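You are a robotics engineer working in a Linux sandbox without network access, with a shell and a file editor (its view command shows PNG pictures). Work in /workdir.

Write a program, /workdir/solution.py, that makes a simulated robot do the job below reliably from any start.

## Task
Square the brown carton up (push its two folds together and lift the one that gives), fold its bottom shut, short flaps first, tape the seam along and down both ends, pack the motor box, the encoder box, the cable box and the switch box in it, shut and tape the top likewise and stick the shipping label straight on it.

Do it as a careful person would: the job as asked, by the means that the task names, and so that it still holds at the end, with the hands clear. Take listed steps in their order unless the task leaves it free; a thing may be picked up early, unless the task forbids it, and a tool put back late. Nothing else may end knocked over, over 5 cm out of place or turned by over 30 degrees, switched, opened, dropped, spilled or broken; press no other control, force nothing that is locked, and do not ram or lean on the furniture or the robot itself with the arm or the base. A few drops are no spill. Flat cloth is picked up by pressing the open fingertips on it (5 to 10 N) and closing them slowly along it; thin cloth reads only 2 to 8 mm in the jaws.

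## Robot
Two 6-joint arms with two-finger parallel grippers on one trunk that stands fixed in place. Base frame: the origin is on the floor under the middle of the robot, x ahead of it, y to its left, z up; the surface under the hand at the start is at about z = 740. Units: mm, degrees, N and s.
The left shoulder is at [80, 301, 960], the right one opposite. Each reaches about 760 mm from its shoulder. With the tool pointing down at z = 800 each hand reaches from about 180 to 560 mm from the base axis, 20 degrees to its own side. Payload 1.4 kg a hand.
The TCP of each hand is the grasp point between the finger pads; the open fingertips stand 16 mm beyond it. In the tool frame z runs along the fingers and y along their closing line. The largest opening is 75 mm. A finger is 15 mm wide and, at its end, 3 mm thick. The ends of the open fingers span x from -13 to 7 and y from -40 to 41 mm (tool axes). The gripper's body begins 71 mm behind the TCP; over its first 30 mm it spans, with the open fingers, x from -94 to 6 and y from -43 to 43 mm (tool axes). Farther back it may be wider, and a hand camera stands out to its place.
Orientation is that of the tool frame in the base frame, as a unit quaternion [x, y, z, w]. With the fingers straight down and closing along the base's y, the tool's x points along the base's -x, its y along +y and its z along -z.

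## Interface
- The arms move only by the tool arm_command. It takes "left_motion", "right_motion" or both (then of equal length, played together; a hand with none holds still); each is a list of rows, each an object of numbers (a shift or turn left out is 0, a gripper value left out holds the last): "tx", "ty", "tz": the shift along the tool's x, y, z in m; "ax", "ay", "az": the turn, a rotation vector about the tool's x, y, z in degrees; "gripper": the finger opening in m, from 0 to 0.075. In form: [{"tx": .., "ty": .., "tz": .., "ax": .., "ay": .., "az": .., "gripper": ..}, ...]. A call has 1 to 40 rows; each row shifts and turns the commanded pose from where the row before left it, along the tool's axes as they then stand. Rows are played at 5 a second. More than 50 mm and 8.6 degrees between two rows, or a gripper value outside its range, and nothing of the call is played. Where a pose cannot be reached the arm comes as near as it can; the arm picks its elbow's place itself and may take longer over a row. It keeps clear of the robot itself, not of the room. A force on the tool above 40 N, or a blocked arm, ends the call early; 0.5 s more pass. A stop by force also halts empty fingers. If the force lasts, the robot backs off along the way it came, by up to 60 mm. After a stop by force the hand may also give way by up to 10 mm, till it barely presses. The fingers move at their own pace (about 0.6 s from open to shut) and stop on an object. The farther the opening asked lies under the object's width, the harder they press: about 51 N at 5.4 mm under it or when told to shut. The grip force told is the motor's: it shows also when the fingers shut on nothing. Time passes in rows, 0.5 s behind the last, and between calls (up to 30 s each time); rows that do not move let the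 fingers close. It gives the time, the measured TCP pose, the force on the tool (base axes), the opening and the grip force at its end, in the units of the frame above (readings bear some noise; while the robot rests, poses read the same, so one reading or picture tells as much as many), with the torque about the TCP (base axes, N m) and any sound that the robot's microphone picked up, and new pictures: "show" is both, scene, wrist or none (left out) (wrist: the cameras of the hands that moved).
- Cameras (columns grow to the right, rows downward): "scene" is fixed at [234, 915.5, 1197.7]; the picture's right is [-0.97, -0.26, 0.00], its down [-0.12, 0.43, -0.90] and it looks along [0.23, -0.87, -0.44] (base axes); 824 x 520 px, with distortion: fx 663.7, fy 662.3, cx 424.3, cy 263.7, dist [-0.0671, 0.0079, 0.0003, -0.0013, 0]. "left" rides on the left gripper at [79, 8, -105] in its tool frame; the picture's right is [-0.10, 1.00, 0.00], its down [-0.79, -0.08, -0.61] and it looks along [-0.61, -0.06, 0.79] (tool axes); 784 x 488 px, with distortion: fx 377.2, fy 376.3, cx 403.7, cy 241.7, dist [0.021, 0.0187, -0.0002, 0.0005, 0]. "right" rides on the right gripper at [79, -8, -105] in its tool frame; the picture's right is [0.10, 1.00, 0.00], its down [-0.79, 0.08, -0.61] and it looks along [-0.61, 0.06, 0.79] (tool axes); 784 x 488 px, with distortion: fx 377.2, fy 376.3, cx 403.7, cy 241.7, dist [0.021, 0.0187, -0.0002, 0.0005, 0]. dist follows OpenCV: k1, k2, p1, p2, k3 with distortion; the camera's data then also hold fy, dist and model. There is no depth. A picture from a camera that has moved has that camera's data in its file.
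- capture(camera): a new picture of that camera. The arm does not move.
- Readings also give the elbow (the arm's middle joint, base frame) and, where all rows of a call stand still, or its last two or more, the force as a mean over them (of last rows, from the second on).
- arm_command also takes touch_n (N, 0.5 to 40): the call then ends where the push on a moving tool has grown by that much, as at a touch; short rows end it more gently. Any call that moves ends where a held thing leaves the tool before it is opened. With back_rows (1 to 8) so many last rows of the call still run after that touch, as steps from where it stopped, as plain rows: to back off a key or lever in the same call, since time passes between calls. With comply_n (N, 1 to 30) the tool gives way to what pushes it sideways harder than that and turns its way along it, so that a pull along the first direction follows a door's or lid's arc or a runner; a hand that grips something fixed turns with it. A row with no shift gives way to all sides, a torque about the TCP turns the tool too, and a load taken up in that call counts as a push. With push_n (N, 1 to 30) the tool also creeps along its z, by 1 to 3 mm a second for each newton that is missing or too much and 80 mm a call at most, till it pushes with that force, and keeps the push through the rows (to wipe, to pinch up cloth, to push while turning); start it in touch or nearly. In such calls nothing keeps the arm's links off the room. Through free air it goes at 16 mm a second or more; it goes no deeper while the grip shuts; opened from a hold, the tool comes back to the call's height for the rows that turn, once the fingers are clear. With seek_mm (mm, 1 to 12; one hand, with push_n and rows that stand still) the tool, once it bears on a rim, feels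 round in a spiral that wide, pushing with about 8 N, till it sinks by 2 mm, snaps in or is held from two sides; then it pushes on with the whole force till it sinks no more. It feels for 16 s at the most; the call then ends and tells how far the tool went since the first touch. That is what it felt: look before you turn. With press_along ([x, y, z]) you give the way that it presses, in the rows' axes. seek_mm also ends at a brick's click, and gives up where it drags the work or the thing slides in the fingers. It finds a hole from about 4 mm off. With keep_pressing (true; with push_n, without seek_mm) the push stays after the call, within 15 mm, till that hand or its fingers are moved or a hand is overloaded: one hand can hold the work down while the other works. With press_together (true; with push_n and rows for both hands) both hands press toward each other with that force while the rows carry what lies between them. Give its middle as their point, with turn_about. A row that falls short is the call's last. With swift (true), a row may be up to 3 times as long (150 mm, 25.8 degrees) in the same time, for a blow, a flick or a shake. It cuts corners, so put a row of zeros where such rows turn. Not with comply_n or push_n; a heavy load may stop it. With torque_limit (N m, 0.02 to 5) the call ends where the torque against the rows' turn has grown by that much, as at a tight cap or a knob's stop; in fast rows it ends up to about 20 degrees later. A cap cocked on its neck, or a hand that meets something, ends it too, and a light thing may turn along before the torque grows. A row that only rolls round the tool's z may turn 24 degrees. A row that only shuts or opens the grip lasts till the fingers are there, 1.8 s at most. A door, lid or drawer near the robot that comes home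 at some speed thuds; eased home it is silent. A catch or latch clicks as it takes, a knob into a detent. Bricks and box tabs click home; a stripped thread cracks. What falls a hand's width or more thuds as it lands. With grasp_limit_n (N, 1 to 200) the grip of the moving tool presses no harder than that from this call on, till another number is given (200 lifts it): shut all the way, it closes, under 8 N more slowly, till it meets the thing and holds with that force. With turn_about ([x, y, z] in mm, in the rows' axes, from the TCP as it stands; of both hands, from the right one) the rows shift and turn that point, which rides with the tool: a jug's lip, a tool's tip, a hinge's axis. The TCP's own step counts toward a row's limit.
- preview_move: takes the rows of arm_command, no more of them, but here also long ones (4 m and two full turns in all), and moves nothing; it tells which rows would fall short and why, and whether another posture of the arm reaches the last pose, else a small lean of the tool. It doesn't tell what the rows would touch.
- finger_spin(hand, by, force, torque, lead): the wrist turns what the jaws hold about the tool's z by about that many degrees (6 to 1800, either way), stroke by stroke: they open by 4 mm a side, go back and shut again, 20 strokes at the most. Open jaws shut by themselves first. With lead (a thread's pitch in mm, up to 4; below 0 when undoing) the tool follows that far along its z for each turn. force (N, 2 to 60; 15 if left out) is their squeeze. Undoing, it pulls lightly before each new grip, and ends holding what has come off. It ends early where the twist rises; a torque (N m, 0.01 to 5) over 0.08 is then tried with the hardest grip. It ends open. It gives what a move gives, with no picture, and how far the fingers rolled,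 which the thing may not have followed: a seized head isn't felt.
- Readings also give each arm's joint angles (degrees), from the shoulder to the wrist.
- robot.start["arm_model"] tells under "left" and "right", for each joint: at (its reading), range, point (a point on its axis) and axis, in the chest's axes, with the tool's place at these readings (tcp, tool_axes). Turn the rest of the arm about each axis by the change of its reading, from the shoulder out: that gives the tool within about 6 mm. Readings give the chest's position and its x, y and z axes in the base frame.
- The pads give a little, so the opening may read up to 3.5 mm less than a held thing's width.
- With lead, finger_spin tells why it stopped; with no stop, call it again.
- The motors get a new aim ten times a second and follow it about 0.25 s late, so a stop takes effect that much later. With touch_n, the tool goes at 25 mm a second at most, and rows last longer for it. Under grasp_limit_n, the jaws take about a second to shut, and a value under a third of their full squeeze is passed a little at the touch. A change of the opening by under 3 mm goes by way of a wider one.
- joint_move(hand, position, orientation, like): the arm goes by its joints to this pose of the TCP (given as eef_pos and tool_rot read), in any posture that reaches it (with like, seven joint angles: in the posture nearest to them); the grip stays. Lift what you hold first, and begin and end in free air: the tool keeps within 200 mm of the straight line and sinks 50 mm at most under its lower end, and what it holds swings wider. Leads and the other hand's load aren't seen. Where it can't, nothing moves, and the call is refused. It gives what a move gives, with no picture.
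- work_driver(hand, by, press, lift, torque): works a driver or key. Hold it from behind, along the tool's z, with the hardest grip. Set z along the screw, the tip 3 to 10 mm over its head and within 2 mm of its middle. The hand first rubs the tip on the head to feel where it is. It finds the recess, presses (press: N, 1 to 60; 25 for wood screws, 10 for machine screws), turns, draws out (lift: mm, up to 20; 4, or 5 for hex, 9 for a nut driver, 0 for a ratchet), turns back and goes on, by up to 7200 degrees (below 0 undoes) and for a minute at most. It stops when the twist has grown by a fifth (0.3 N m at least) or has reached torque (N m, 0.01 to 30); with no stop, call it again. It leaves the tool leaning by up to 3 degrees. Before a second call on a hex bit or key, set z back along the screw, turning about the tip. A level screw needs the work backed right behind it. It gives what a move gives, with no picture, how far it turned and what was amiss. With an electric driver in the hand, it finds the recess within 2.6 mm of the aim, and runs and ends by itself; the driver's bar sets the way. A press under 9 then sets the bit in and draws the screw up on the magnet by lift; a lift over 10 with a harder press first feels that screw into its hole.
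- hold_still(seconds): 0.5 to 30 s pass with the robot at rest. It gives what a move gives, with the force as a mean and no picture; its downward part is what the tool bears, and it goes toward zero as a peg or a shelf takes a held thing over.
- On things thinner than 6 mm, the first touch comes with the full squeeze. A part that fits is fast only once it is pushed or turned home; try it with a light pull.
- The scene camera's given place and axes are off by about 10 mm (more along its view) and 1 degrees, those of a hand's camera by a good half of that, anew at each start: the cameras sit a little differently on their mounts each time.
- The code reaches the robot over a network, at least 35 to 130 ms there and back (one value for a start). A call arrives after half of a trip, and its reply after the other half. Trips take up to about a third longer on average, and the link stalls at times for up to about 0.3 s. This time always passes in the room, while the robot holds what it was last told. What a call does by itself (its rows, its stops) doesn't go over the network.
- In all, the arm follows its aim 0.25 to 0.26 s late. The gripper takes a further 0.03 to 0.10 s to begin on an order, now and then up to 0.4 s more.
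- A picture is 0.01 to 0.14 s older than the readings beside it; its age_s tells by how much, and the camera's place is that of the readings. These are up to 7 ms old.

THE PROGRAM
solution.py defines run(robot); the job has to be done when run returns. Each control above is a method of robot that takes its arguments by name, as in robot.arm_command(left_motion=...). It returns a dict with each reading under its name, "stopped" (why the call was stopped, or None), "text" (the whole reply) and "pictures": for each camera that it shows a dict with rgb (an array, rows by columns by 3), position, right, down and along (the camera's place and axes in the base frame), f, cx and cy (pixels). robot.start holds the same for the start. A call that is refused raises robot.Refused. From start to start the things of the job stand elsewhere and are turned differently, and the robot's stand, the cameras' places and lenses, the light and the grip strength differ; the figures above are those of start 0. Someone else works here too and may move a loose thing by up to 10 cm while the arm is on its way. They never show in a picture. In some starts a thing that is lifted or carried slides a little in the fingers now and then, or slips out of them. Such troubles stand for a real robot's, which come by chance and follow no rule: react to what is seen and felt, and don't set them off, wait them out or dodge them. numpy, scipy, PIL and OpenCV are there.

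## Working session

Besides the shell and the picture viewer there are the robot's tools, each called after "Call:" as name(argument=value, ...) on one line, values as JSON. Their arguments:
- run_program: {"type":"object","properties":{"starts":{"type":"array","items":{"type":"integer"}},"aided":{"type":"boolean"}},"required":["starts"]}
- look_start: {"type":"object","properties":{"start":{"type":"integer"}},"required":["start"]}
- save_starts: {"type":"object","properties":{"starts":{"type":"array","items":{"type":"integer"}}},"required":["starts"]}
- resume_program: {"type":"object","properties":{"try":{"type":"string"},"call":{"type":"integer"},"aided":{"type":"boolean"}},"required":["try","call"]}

Start 0 reads:
time: 0.0
left_eef_pos: [347.4, 318.8, 958.7]
left_tool_rot: [0.002, 1.0, -0.003, 0.0]
left_wrist_force: [0.6, 0.8, 0.3]
left_moment: [0.0, -0.02, -0.03]
left_gripper_width: 75.1
left_grasp_force: 0.0
left_joint angles: [-3.4, 13.3, 0.0, 94.6, 72.2, 89.6, -3.6]
left_elbow: [141.0, 304.8, 1216.9]
right_eef_pos: [271.6, -22.3, 958.5]
right_tool_rot: [-0.001, 1.0, 0.002, -0.002]
right_wrist_force: [-0.3, 0.1, -0.1]
right_moment: [-0.02, 0.02, 0.0]
right_gripper_width: 75.1
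right_grasp_force: 0.0
right_joint angles: [47.3, 23.5, 0.0, 81.0, 75.4, 89.8, 47.2]
right_elbow: [145.0, -207.9, 1202.3]
chest position: [0.1, 0.0, 959.9]
chest axes: [[1.0, -0.0004, 0.0], [0.0004, 1.0, 0.0], [0.0, 0.0, 1.0]]
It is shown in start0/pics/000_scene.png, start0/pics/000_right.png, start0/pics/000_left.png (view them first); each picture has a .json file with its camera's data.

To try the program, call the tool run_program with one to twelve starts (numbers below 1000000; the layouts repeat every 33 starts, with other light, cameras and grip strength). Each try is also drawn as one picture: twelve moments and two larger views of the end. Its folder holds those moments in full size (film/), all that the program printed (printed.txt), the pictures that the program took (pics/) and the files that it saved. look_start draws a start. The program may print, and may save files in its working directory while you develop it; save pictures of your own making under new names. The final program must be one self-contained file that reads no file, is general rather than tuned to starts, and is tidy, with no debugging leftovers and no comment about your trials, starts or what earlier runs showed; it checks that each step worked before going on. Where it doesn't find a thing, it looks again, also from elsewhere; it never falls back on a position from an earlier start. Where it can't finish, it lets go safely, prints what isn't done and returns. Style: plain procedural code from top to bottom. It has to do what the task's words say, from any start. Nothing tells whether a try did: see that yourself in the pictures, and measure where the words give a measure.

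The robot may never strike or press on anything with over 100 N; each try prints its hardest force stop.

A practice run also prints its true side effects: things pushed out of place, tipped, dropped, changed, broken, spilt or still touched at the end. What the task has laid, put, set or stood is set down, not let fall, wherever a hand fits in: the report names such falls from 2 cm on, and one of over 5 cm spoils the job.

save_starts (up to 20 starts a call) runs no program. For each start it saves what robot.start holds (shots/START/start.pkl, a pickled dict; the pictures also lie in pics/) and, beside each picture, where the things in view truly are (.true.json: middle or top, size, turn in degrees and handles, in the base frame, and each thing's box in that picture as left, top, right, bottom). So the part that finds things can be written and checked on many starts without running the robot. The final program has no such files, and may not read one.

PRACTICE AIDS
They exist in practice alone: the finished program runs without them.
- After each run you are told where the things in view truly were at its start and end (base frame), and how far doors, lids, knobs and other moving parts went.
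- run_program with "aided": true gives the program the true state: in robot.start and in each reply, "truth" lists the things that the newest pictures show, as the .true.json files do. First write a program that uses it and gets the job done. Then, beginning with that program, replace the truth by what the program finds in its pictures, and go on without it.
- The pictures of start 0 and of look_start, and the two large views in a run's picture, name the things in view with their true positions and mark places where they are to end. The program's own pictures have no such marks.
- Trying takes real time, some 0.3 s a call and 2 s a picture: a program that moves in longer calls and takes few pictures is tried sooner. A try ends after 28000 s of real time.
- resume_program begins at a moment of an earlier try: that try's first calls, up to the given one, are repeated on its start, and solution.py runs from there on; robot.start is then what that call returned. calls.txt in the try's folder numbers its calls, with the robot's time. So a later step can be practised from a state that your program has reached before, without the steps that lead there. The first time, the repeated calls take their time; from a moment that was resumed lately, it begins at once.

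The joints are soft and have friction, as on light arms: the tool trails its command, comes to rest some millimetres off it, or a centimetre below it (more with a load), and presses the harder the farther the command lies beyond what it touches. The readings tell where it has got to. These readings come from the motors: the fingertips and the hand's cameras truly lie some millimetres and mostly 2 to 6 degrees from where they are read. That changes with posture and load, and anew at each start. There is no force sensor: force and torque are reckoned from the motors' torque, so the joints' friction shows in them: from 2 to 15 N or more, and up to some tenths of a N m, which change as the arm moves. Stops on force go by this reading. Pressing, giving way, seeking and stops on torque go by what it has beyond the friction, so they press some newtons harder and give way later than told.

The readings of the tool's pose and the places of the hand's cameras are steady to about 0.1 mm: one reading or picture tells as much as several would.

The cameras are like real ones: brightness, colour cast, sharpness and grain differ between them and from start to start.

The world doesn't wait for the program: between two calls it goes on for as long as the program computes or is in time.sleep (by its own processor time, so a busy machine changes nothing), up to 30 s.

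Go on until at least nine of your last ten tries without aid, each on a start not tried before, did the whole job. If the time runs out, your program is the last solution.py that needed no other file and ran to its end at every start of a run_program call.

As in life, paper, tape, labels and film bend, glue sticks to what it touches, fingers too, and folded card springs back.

```bash
cd /workdir; ls -laR . | head -50; nproc; free -g; python3 -c "import numpy, scipy, cv2, PIL; print(numpy.__version__, scipy.__version__, cv2.__version__, PIL.__version__)"; cat start0/pics/*.json
```

```text
.:
total 16
drwxr-xr-x  4 agent agent 4096 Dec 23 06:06 .
drwxr-xr-x 22 root  root  4096 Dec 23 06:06 ..
drwxr-xr-x  2 agent agent 4096 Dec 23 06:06 pics
drwxr-xr-x  3 agent agent 4096 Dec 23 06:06 start0

./pics:
total 8
drwxr-xr-x 2 agent agent 4096 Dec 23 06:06 .
drwxr-xr-x 4 agent agent 4096 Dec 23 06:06 ..

./start0:
total 12
drwxr-xr-x 3 agent agent 4096 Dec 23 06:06 .
drwxr-xr-x 4 agent agent 4096 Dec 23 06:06 ..
drwxr-xr-x 2 agent agent 4096 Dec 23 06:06 pics

./start0/pics:
total 1524
drwxr-xr-x 2 agent agent   4096 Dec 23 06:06 .
drwxr-xr-x 3 agent agent   4096 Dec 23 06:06 ..
-rw-r--r-- 1 agent agent    273 Jan  1  1970 000_left.json
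-rw-r--r-- 1 agent agent 571224 Jan  1  1970 000_left.png
-rw-r--r-- 1 agent agent    272 Jan  1  1970 000_right.json
-rw-r--r-- 1 agent agent 412117 Jan  1  1970 000_right.png
-rw-r--r-- 1 agent agent    276 Jan  1  1970 000_scene.json
-rw-r--r-- 1 agent agent 549216 Jan  1  1970 000_scene.png
2
               total        used        free      shared  buff/cache   available
Mem:               3           0           3           0           0           3
Swap:              0           0           0
2.3.5 1.16.1 4.12.0 12.3.0
{"position": [269.0, 326.9, 1063.4], "right": [0.1002, 0.9949, -0.005], "down": [0.787, -0.0762, 0.6122], "along": [0.6088, -0.0654, -0.7907], "f": 377.2, "cx": 403.7, "cy": 241.7, "fy": 376.3, "dist": [0.021, 0.0187, -0.0002, 0.0005, 0], "model": "radial", "age_s": 0.023}{"position": [193.0, -30.5, 1063.4], "right": [-0.1004, 0.9949, 0.0044], "down": [0.7884, 0.0768, 0.6104], "along": [0.607, 0.0647, -0.7921], "f": 377.2, "cx": 403.7, "cy": 241.7, "fy": 376.3, "dist": [0.021, 0.0187, -0.0002, 0.0005, 0], "model": "radial", "age_s": 0.032}{"position": [234.0, 915.5, 1197.7], "right": [-0.9653, -0.2612, 0.0], "down": [-0.1151, 0.4255, -0.8976], "along": [0.2345, -0.8665, -0.4408], "f": 663.7, "cx": 424.3, "cy": 263.7, "fy": 662.3, "dist": [-0.0671, 0.0079, 0.0003, -0.0013, 0], "model": "radial", "age_s": 0.055}
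```

View /workdir/start0/pics/000_scene.png

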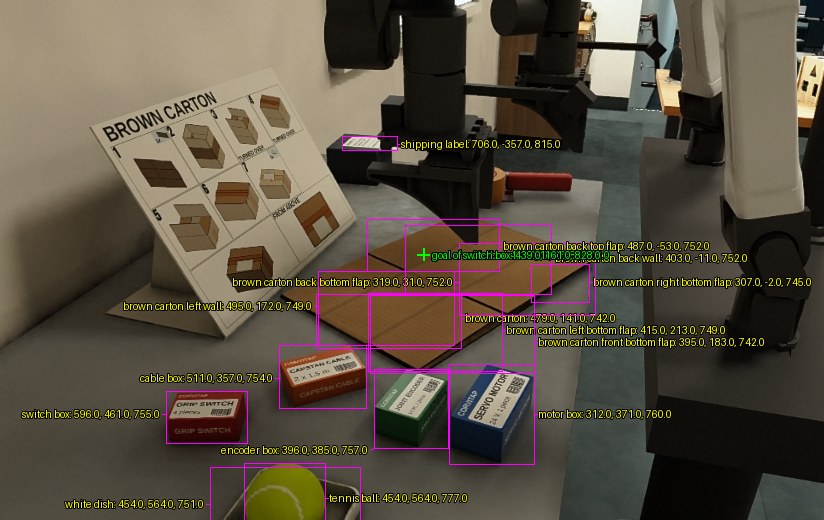

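View /workdir/start0/pics/000_right.png

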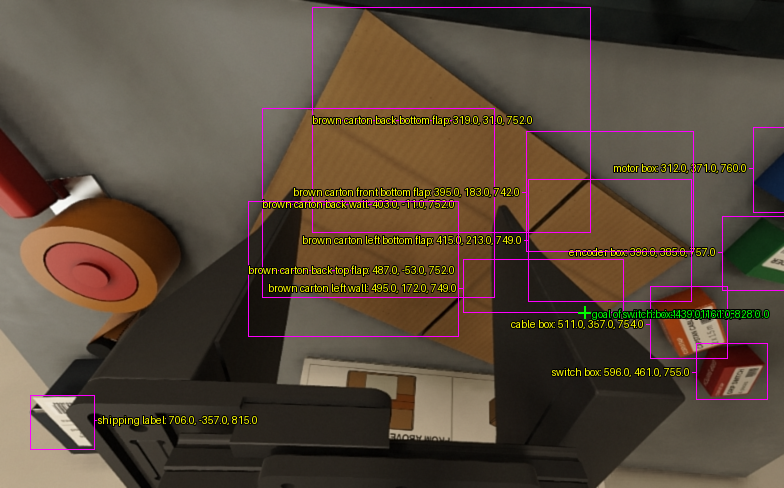

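View /workdir/start0/pics/000_left.png

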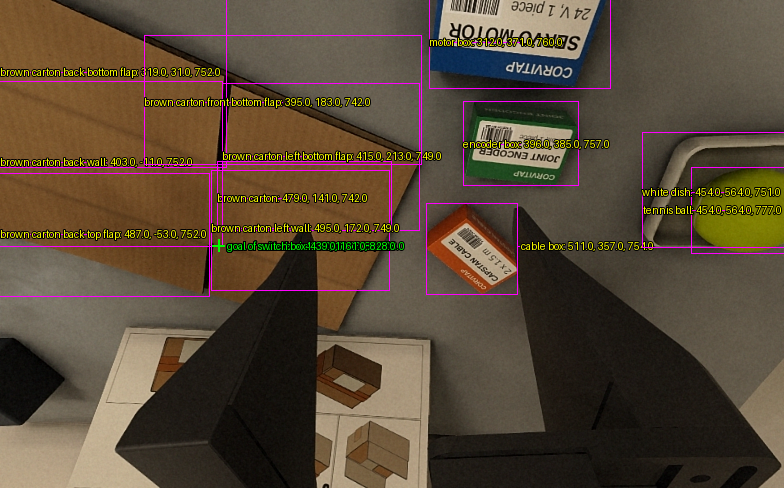

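Call:
save_starts(starts=[0,1,2,3,4,5,6,7,8,9,10,11,12,13,14,15,16,17,18,19])

```text
shots/0: start.pkl, pics/000_scene.true.json, pics/000_right.true.json, pics/000_left.true.json
shots/1: start.pkl, pics/000_scene.true.json, pics/000_right.true.json, pics/000_left.true.json
shots/2: start.pkl, pics/000_scene.true.json, pics/000_right.true.json, pics/000_left.true.json
shots/3: start.pkl, pics/000_scene.true.json, pics/000_right.true.json, pics/000_left.true.json
shots/4: start.pkl, pics/000_scene.true.json, pics/000_right.true.json, pics/000_left.true.json
shots/5: start.pkl, pics/000_scene.true.json, pics/000_right.true.json, pics/000_left.true.json
shots/6: start.pkl, pics/000_scene.true.json, pics/000_right.true.json, pics/000_left.true.json
shots/7: start.pkl, pics/000_scene.true.json, pics/000_right.true.json, pics/000_left.true.json
shots/8: start.pkl, pics/000_scene.true.json, pics/000_right.true.json, pics/000_left.true.json
shots/9: start.pkl, pics/000_scene.true.json, pics/000_right.true.json, pics/000_left.true.json
shots/10: start.pkl, pics/000_scene.true.json, pics/000_right.true.json, pics/000_left.true.json
shots/11: start.pkl, pics/000_scene.true.json, pics/000_right.true.json, pics/000_left.true.json
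shots/12: start.pkl, pics/000_scene.true.json, pics/000_right.true.json, pics/000_left.true.json
shots/13: start.pkl, pics/000_scene.true.json, pics/000_right.true.json, pics/000_left.true.json
shots/14: start.pkl, pics/000_scene.true.json, pics/000_right.true.json, pics/000_left.true.json
shots/15: start.pkl, pics/000_scene.true.json, pics/000_right.true.json, pics/000_left.true.json
shots/16: start.pkl, pics/000_scene.true.json, pics/000_right.true.json, pics/000_left.true.json
shots/17: start.pkl, pics/000_scene.true.json, pics/000_right.true.json, pics/000_left.true.json
shots/18: start.pkl, pics/000_scene.true.json, pics/000_right.true.json, pics/000_left.true.json
shots/19: start.pkl, pics/000_scene.true.json, pics/000_right.true.json, pics/000_left.true.json
```

```bash
cd /workdir; ls -R shots | head -30; cat shots/0/pics/*scene*.true.json
```

```text
shots:
0
1
10
11
12
13
14
15
16
17
18
19
2
3
4
5
6
7
8
9

shots/0:
pics
start.pkl

shots/0/pics:
000_left.json
000_left.png
000_left.true.json
{"time_s": 0.0, "things": [{"name": "brown carton", "centre": [479.0, 141.0, 742.0], "size": [240.0, 101.0, 4.0], "yaw": -117.0, "tilt": 0, "foot_top_z": [740.0, 743.0], "box": [316, 294, 461, 348]}, {"name": "motor box", "centre": [312.0, 371.0, 760.0], "size": [100.0, 55.0, 40.0], "yaw": -100.0, "tilt": 0, "foot_top_z": [740.0, 780.0], "box": [449, 364, 534, 464]}, {"name": "brown carton inside", "top": [439.0, 161.0, 828.0], "size": [228.0, 158.0], "yaw": -117.0}, {"name": "encoder box", "centre": [396.0, 385.0, 757.0], "size": [75.0, 50.0, 35.0], "yaw": -99.0, "tilt": 0, "foot_top_z": [740.0, 775.0], "box": [374, 369, 448, 448]}, {"name": "cable box", "centre": [511.0, 357.0, 754.0], "size": [85.0, 52.0, 28.0], "yaw": -138.0, "tilt": 0, "foot_top_z": [740.0, 768.0], "box":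 [279, 345, 366, 408]}, {"name": "switch box", "centre": [596.0, 461.0, 755.0], "size": [70.0, 45.0, 30.0], "yaw": -160.0, "tilt": 0, "foot_top_z": [740.0, 770.0], "box": [166, 391, 247, 443]}, {"name": "shipping label", "centre": [706.0, -357.0, 815.0], "size": [76.0, 114.0, 0.0], "yaw": -86.0, "tilt": 0, "foot_top_z": [814.0, 816.0], "box": [342, 136, 397, 150]}, {"name": "brown carton right bottom flap", "centre": [307.0, -2.0, 745.0], "handles": [[288.0, 38.0, 744.0]], "moves": "turns", "axis": [0.45, 0.89, -0.03], "pivot": [345.0, -21.0, 745.0], "now": -0.0, "shut_open": [90.0, 0.0], "box": [531, 264, 589, 302]}, {"name": "brown carton back bottom flap", "centre": [319.0, 31.0, 752.0], "handles": [[270.0, 12.0, 752.0]], "moves": "turns", "axis": [-0.45, -0.89, 0.0], "pivot": [358.0, 12.0, 752.0], "now": 0.0, "shut_open": [90.0, 0.0], "box": [459, 243, 595, 315]}, {"name": "brown carton back wall", "centre": [403.0, -11.0, 752.0], "moves": "turns", "axis": [-0.89, 0.45, 0.0], "pivot": [349.0, -118.0, 750.0], "now": 178.0, "shut_open": [90.0, 0.0], "box": [405, 225, 551, 294]}, {"name": "brown carton left bottom flap", "centre": [415.0, 213.0, 749.0], "handles": [[371.0, 204.0, 750.0]], "moves": "turns", "axis": [-0.45, -0.89, 0.03], "pivot": [453.0, 193.0, 749.0], "now": 0.0, "shut_open": [90.0, 0.0], "box": [368, 293, 502, 371]}, {"name": "brown carton front bottom flap", "centre": [395.0, 183.0, 742.0], "handles": [[382.0, 233.0, 742.0]], "moves": "turns", "axis": [0.45, 0.89, 0.0], "pivot": [434.0, 163.0, 742.0], "now": 0.0, "shut_open": [90.0, 0.0], "box": [370, 295, 534, 373]}, {"name": "brown carton left wall", "centre": [495.0, 172.0, 749.0], "moves": "turns", "axis": [-0.89, 0.45, 0.0], "pivot": [457.0, 96.0, 750.0], "now": 2.0, "shut_open": [90.0, 0.0], "box":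 [318, 271, 454, 345]}, {"name": "brown carton back top flap", "centre": [487.0, -53.0, 752.0], "handles": [[518.0, -69.0, 752.0]], "moves": "turns", "axis": [0.45, 0.89, 0.0], "pivot": [448.0, -34.0, 752.0], "now": 0.0, "shut_open": [90.0, 0.0], "box": [367, 219, 499, 271]}, {"name": "tennis ball", "centre": [454.0, 564.0, 777.0], "size": [66.0, 66.0, 66.0], "yaw": -91.0, "tilt": 0, "foot_top_z": [744.0, 810.0], "box": [244, 463, 325, 538]}, {"name": "white dish", "centre": [454.0, 564.0, 751.0], "size": [100.0, 100.0, 22.0], "yaw": -91.0, "tilt": 0, "foot_top_z": [740.0, 762.0], "box": [210, 467, 360, 538]}]}
```

Call:
save_starts(starts=[20,21,22,23,24,25,26,27,28,29,30,31,32])

```text
shots/20: start.pkl, pics/000_scene.true.json, pics/000_right.true.json, pics/000_left.true.json
shots/21: start.pkl, pics/000_scene.true.json, pics/000_right.true.json, pics/000_left.true.json
shots/22: start.pkl, pics/000_scene.true.json, pics/000_right.true.json, pics/000_left.true.json
shots/23: start.pkl, pics/000_scene.true.json, pics/000_right.true.json, pics/000_left.true.json
shots/24: start.pkl, pics/000_scene.true.json, pics/000_right.true.json, pics/000_left.true.json
shots/25: start.pkl, pics/000_scene.true.json, pics/000_right.true.json, pics/000_left.true.json
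shots/26: start.pkl, pics/000_scene.true.json, pics/000_right.true.json, pics/000_left.true.json
shots/27: start.pkl, pics/000_scene.true.json, pics/000_right.true.json, pics/000_left.true.json
shots/28: start.pkl, pics/000_scene.true.json, pics/000_right.true.json, pics/000_left.true.json
shots/29: start.pkl, pics/000_scene.true.json, pics/000_right.true.json, pics/000_left.true.json
shots/30: start.pkl, pics/000_scene.true.json, pics/000_right.true.json, pics/000_left.true.json
shots/31: start.pkl, pics/000_scene.true.json, pics/000_right.true.json, pics/000_left.true.json
shots/32: start.pkl, pics/000_scene.true.json, pics/000_right.true.json, pics/000_left.true.json
```

```bash
cd /workdir; python3 -c "
import pickle,json
s=pickle.load(open('shots/0/start.pkl','rb'))
for k,v in s.items():
    if k=='pictures':
        for c,p in v.items(): print(c,{a:(b.shape if hasattr(b,'shape') and b.ndim>1 else b) for a,b in p.items()})
    else: print(k,':',v)
for c in ['right','left']:
    for t in json.load(open(f'shots/0/pics/000_{c}.true.json'))['things']: print(c,t)
"
python3 -c "
from PIL import Image
im=Image.open('/workdir/shots/0/pics/000_scene.png').crop((80,50,380,350)).resize((1200,1200),Image.LANCZOS); im.save('/tmp/a.png')"
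```

```text
stopped : None
text : time: 0.0
left_eef_pos: [347.4, 318.8, 958.7]
left_tool_rot: [0.002, 1.0, -0.003, 0.0]
left_wrist_force: [0.6, 0.8, 0.3]
left_moment: [0.0, -0.02, -0.03]
left_gripper_width: 75.1
left_grasp_force: 0.0
left_joint angles: [-3.4, 13.3, 0.0, 94.6, 72.2, 89.6, -3.6]
left_elbow: [141.0, 304.8, 1216.9]
right_eef_pos: [271.6, -22.3, 958.5]
right_tool_rot: [-0.001, 1.0, 0.002, -0.002]
right_wrist_force: [-0.3, 0.1, -0.1]
right_moment: [-0.02, 0.02, 0.0]
right_gripper_width: 75.1
right_grasp_force: 0.0
right_joint angles: [47.3, 23.5, 0.0, 81.0, 75.4, 89.8, 47.2]
right_elbow: [145.0, -207.9, 1202.3]
chest position: [0.1, 0.0, 959.9]
chest axes: [[1.0, -0.0004, 0.0], [0.0004, 1.0, 0.0], [0.0, 0.0, 1.0]]
time : 0.0
left_eef_pos : [347.4, 318.8, 958.7]
left_tool_rot : [0.002, 1.0, -0.003, 0.0]
left_wrist_force : [0.6, 0.8, 0.3]
left_moment : [0.0, -0.02, -0.03]
left_gripper_width : 75.1
left_grasp_force : 0.0
left_joint angles : [-3.4, 13.3, 0.0, 94.6, 72.2, 89.6, -3.6]
left_elbow : [141.0, 304.8, 1216.9]
right_eef_pos : [271.6, -22.3, 958.5]
right_tool_rot : [-0.001, 1.0, 0.002, -0.002]
right_wrist_force : [-0.3, 0.1, -0.1]
right_moment : [-0.02, 0.02, 0.0]
right_gripper_width : 75.1
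right_grasp_force : 0.0
right_joint angles : [47.3, 23.5, 0.0, 81.0, 75.4, 89.8, 47.2]
right_elbow : [145.0, -207.9, 1202.3]
chest position : [0.1, 0.0, 959.9]
chest axes : [[1.0, -0.0004, 0.0], [0.0004, 1.0, 0.0], [0.0, 0.0, 1.0]]
scene {'position': array([ 234. ,  915.5, 1197.7]), 'right': array([-0.9653, -0.2612,  0.    ]), 'down': array([-0.1151,  0.4255, -0.8976]), 'along': array([ 0.2345, -0.8665, -0.4408]), 'f': 663.7, 'cx': 424.3, 'cy': 263.7, 'fy': 662.3, 'dist': array([-0.0671,  0.0079,  0.0003, -0.0013,  0.    ]), 'model': 'radial', 'age_s': 0.055, 'rgb': (520, 824, 3)}
right {'position': array([ 193. ,  -30.5, 1063.4]), 'right': array([-0.1004,  0.9949,  0.0044]), 'down': array([0.7884, 0.0768, 0.6104]), 'along': array([ 0.607 ,  0.0647, -0.7921]), 'f': 377.2, 'cx': 403.7, 'cy': 241.7, 'fy': 376.3, 'dist': array([ 0.021 ,  0.0187, -0.0002,  0.0005,  0.    ]), 'model': 'radial', 'age_s': 0.032, 'rgb': (488, 784, 3)}
left {'position': array([ 269. ,  326.9, 1063.4]), 'right': array([ 0.1002,  0.9949, -0.005 ]), 'down': array([ 0.787 , -0.0762,  0.6122]), 'along': array([ 0.6088, -0.0654, -0.7907]), 'f': 377.2, 'cx': 403.7, 'cy': 241.7, 'fy': 376.3, 'dist': array([ 0.021 ,  0.0187, -0.0002,  0.0005,  0.    ]), 'model': 'radial', 'age_s': 0.023, 'rgb': (488, 784, 3)}
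arm_model : {'left': {'at': [-3.45, 13.25, 0.0, 94.57, 72.22, 89.64, -3.61], 'range': [[-148.0, 173.0], [-88.0, 118.0], [0.0, 0.0], [2.0, 175.0], [-88.0, 88.0], [2.0, 178.0], [-118.0, 118.0]], 'point': [[60.0, 300.0, -40.9], [80.0, 301.2, 0.0], [80.0, 301.2, 0.0], [140.4, 304.8, 257.0], [391.5, 320.0, 239.1], [430.9, 322.4, 165.1], [391.4, 319.8, 129.8]], 'axis': [[0.0, 0.0, -1.0], [-0.0602, 0.9982, 0.0], [0.0, 0.0, 0.0], [-0.0602, 0.9982, 0.0], [-0.0602, 0.9982, 0.0], [0.9982, 0.0602, -0.0009], [0.0005, 0.0063, 1.0]], 'slides': [False, False, False, False, False, False, False], 'tcp': [347.4, 319.0, -1.2], 'tool_axes': [[-1.0, 0.0028, 0.0005], [0.0028, 1.0, -0.0063], [-0.0005, -0.0063, -1.0]]}, 'right': {'at': [47.31, 23.51, 0.0, 81.05, 75.43, 89.76, 47.16], 'range': [[-148.0, 173.0], [-88.0, 118.0], [0.0, 0.0], [2.0, 175.0], [-88.0, 88.0], [2.0, 178.0], [-118.0, 118.0]], 'point': [[60.0, -300.0, -40.9], [73.5, -285.3, 0.0], [73.5, -285.3, 0.0], [145.0, -207.9, 242.1], [316.0, -22.5, 238.6], [342.8, 6.6, 164.6], [315.9, -22.4, 129.3]], 'axis': [[0.0, 0.0, 1.0], [-0.735, 0.678, 0.0], [0.0, 0.0, 0.0], [-0.735, 0.678, 0.0], [-0.735, 0.678, 0.0], [-0.678, -0.735, -0.0002], [-0.0029, 0.003, -1.0]], 'slides': [False, False, False, False, False, False, False], 'tcp': [271.5, -22.1, -1.6], 'tool_axes': [[-1.0, -0.0026, 0.0028], [-0.0026, 1.0, 0.003], [-0.0029, 0.003, -1.0]]}}
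right {'name': 'brown carton', 'centre': [479.0, 141.0, 742.0], 'size': [240.0, 101.0, 4.0], 'yaw': -117.0, 'tilt': 0, 'foot_top_z': [740.0, 743.0]}
right {'name': 'motor box', 'centre': [312.0, 371.0, 760.0], 'size': [100.0, 55.0, 40.0], 'yaw': -100.0, 'tilt': 0, 'foot_top_z': [740.0, 780.0], 'box': [753, 127, 817, 212]}
right {'name': 'brown carton inside', 'top': [439.0, 161.0, 828.0], 'size': [228.0, 158.0], 'yaw': -117.0}
right {'name': 'encoder box', 'centre': [396.0, 385.0, 757.0], 'size': [75.0, 50.0, 35.0], 'yaw': -99.0, 'tilt': 0, 'foot_top_z': [740.0, 775.0], 'box': [722, 216, 815, 290]}
right {'name': 'cable box', 'centre': [511.0, 357.0, 754.0], 'size': [85.0, 52.0, 28.0], 'yaw': -138.0, 'tilt': 0, 'foot_top_z': [740.0, 768.0], 'box': [650, 286, 727, 358]}
right {'name': 'switch box', 'centre': [596.0, 461.0, 755.0], 'size': [70.0, 45.0, 30.0], 'yaw': -160.0, 'tilt': 0, 'foot_top_z': [740.0, 770.0], 'box': [696, 343, 767, 399]}
right {'name': 'shipping label', 'centre': [706.0, -357.0, 815.0], 'size': [76.0, 114.0, 0.0], 'yaw': -86.0, 'tilt': 0, 'foot_top_z': [814.0, 816.0], 'box': [30, 395, 94, 449]}
right {'name': 'brown carton right bottom flap', 'centre': [307.0, -2.0, 745.0], 'handles': [[288.0, 38.0, 744.0]], 'moves': 'turns', 'axis': [0.45, 0.89, -0.03], 'pivot': [345.0, -21.0, 745.0], 'now': -0.0, 'shut_open': [90.0, 0.0]}
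right {'name': 'brown carton back bottom flap', 'centre': [319.0, 31.0, 752.0], 'handles': [[270.0, 12.0, 752.0]], 'moves': 'turns', 'axis': [-0.45, -0.89, 0.0], 'pivot': [358.0, 12.0, 752.0], 'now': 0.0, 'shut_open': [90.0, 0.0], 'box': [312, 7, 590, 232]}
right {'name': 'brown carton back wall', 'centre': [403.0, -11.0, 752.0], 'moves': 'turns', 'axis': [-0.89, 0.45, 0.0], 'pivot': [349.0, -118.0, 750.0], 'now': 178.0, 'shut_open': [90.0, 0.0], 'box': [262, 108, 494, 297]}
right {'name': 'brown carton left bottom flap', 'centre': [415.0, 213.0, 749.0], 'handles': [[371.0, 204.0, 750.0]], 'moves': 'turns', 'axis': [-0.45, -0.89, 0.03], 'pivot': [453.0, 193.0, 749.0], 'now': 0.0, 'shut_open': [90.0, 0.0], 'box': [528, 179, 691, 301]}
right {'name': 'brown carton front bottom flap', 'centre': [395.0, 183.0, 742.0], 'handles': [[382.0, 233.0, 742.0]], 'moves': 'turns', 'axis': [0.45, 0.89, 0.0], 'pivot': [434.0, 163.0, 742.0], 'now': 0.0, 'shut_open': [90.0, 0.0], 'box': [526, 131, 693, 251]}
right {'name': 'brown carton left wall', 'centre': [495.0, 172.0, 749.0], 'moves': 'turns', 'axis': [-0.89, 0.45, 0.0], 'pivot': [457.0, 96.0, 750.0], 'now': 2.0, 'shut_open': [90.0, 0.0], 'box': [463, 259, 623, 312]}
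right {'name': 'brown carton back top flap', 'centre': [487.0, -53.0, 752.0], 'handles': [[518.0, -69.0, 752.0]], 'moves': 'turns', 'axis': [0.45, 0.89, 0.0], 'pivot': [448.0, -34.0, 752.0], 'now': 0.0, 'shut_open': [90.0, 0.0], 'box': [248, 201, 458, 336]}
right {'name': 'tennis ball', 'centre': [454.0, 564.0, 777.0], 'size': [66.0, 66.0, 66.0], 'yaw': -91.0, 'tilt': 0, 'foot_top_z': [744.0, 810.0]}
right {'name': 'white dish', 'centre': [454.0, 564.0, 751.0], 'size': [100.0, 100.0, 22.0], 'yaw': -91.0, 'tilt': 0, 'foot_top_z': [740.0, 762.0]}
left {'name': 'brown carton', 'centre': [479.0, 141.0, 742.0], 'size': [240.0, 101.0, 4.0], 'yaw': -117.0, 'tilt': 0, 'foot_top_z': [740.0, 743.0], 'box': [217, 161, 391, 230]}
left {'name': 'motor box', 'centre': [312.0, 371.0, 760.0], 'size': [100.0, 55.0, 40.0], 'yaw': -100.0, 'tilt': 0, 'foot_top_z': [740.0, 780.0], 'box': [429, -8, 610, 88]}
left {'name': 'brown carton inside', 'top': [439.0, 161.0, 828.0], 'size': [228.0, 158.0], 'yaw': -117.0}
left {'name': 'encoder box', 'centre': [396.0, 385.0, 757.0], 'size': [75.0, 50.0, 35.0], 'yaw': -99.0, 'tilt': 0, 'foot_top_z': [740.0, 775.0], 'box': [463, 101, 578, 185]}
left {'name': 'cable box', 'centre': [511.0, 357.0, 754.0], 'size': [85.0, 52.0, 28.0], 'yaw': -138.0, 'tilt': 0, 'foot_top_z': [740.0, 768.0], 'box': [426, 203, 517, 294]}
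left {'name': 'switch box', 'centre': [596.0, 461.0, 755.0], 'size': [70.0, 45.0, 30.0], 'yaw': -160.0, 'tilt': 0, 'foot_top_z': [740.0, 770.0]}
left {'name': 'shipping label', 'centre': [706.0, -357.0, 815.0], 'size': [76.0, 114.0, 0.0], 'yaw': -86.0, 'tilt': 0, 'foot_top_z': [814.0, 816.0]}
left {'name': 'brown carton right bottom flap', 'centre': [307.0, -2.0, 745.0], 'handles': [[288.0, 38.0, 744.0]], 'moves': 'turns', 'axis': [0.45, 0.89, -0.03], 'pivot': [345.0, -21.0, 745.0], 'now': -0.0, 'shut_open': [90.0, 0.0]}
left {'name': 'brown carton back bottom flap', 'centre': [319.0, 31.0, 752.0], 'handles': [[270.0, 12.0, 752.0]], 'moves': 'turns', 'axis': [-0.45, -0.89, 0.0], 'pivot': [358.0, 12.0, 752.0], 'now': 0.0, 'shut_open': [90.0, 0.0], 'box': [-17, -20, 226, 167]}
left {'name': 'brown carton back wall', 'centre': [403.0, -11.0, 752.0], 'moves': 'turns', 'axis': [-0.89, 0.45, 0.0], 'pivot': [349.0, -118.0, 750.0], 'now': 178.0, 'shut_open': [90.0, 0.0], 'box': [-10, 81, 222, 246]}
left {'name': 'brown carton left bottom flap', 'centre': [415.0, 213.0, 749.0], 'handles': [[371.0, 204.0, 750.0]], 'moves': 'turns', 'axis': [-0.45, -0.89, 0.03], 'pivot': [453.0, 193.0, 749.0], 'now': 0.0, 'shut_open': [90.0, 0.0], 'box': [222, 83, 419, 230]}
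left {'name': 'brown carton front bottom flap', 'centre': [395.0, 183.0, 742.0], 'handles': [[382.0, 233.0, 742.0]], 'moves': 'turns', 'axis': [0.45, 0.89, 0.0], 'pivot': [434.0, 163.0, 742.0], 'now': 0.0, 'shut_open': [90.0, 0.0], 'box': [144, 35, 421, 164]}
left {'name': 'brown carton left wall', 'centre': [495.0, 172.0, 749.0], 'moves': 'turns', 'axis': [-0.89, 0.45, 0.0], 'pivot': [457.0, 96.0, 750.0], 'now': 2.0, 'shut_open': [90.0, 0.0], 'box': [211, 170, 389, 290]}
left {'name': 'brown carton back top flap', 'centre': [487.0, -53.0, 752.0], 'handles': [[518.0, -69.0, 752.0]], 'moves': 'turns', 'axis': [0.45, 0.89, 0.0], 'pivot': [448.0, -34.0, 752.0], 'now': 0.0, 'shut_open': [90.0, 0.0], 'box': [-7, 173, 209, 296]}
left {'name': 'tennis ball', 'centre': [454.0, 564.0, 777.0], 'size': [66.0, 66.0, 66.0], 'yaw': -91.0, 'tilt': 0, 'foot_top_z': [744.0, 810.0], 'box': [691, 167, 812, 253]}
left {'name': 'white dish', 'centre': [454.0, 564.0, 751.0], 'size': [100.0, 100.0, 22.0], 'yaw': -91.0, 'tilt': 0, 'foot_top_z': [740.0, 762.0], 'box': [642, 132, 816, 247]}
```

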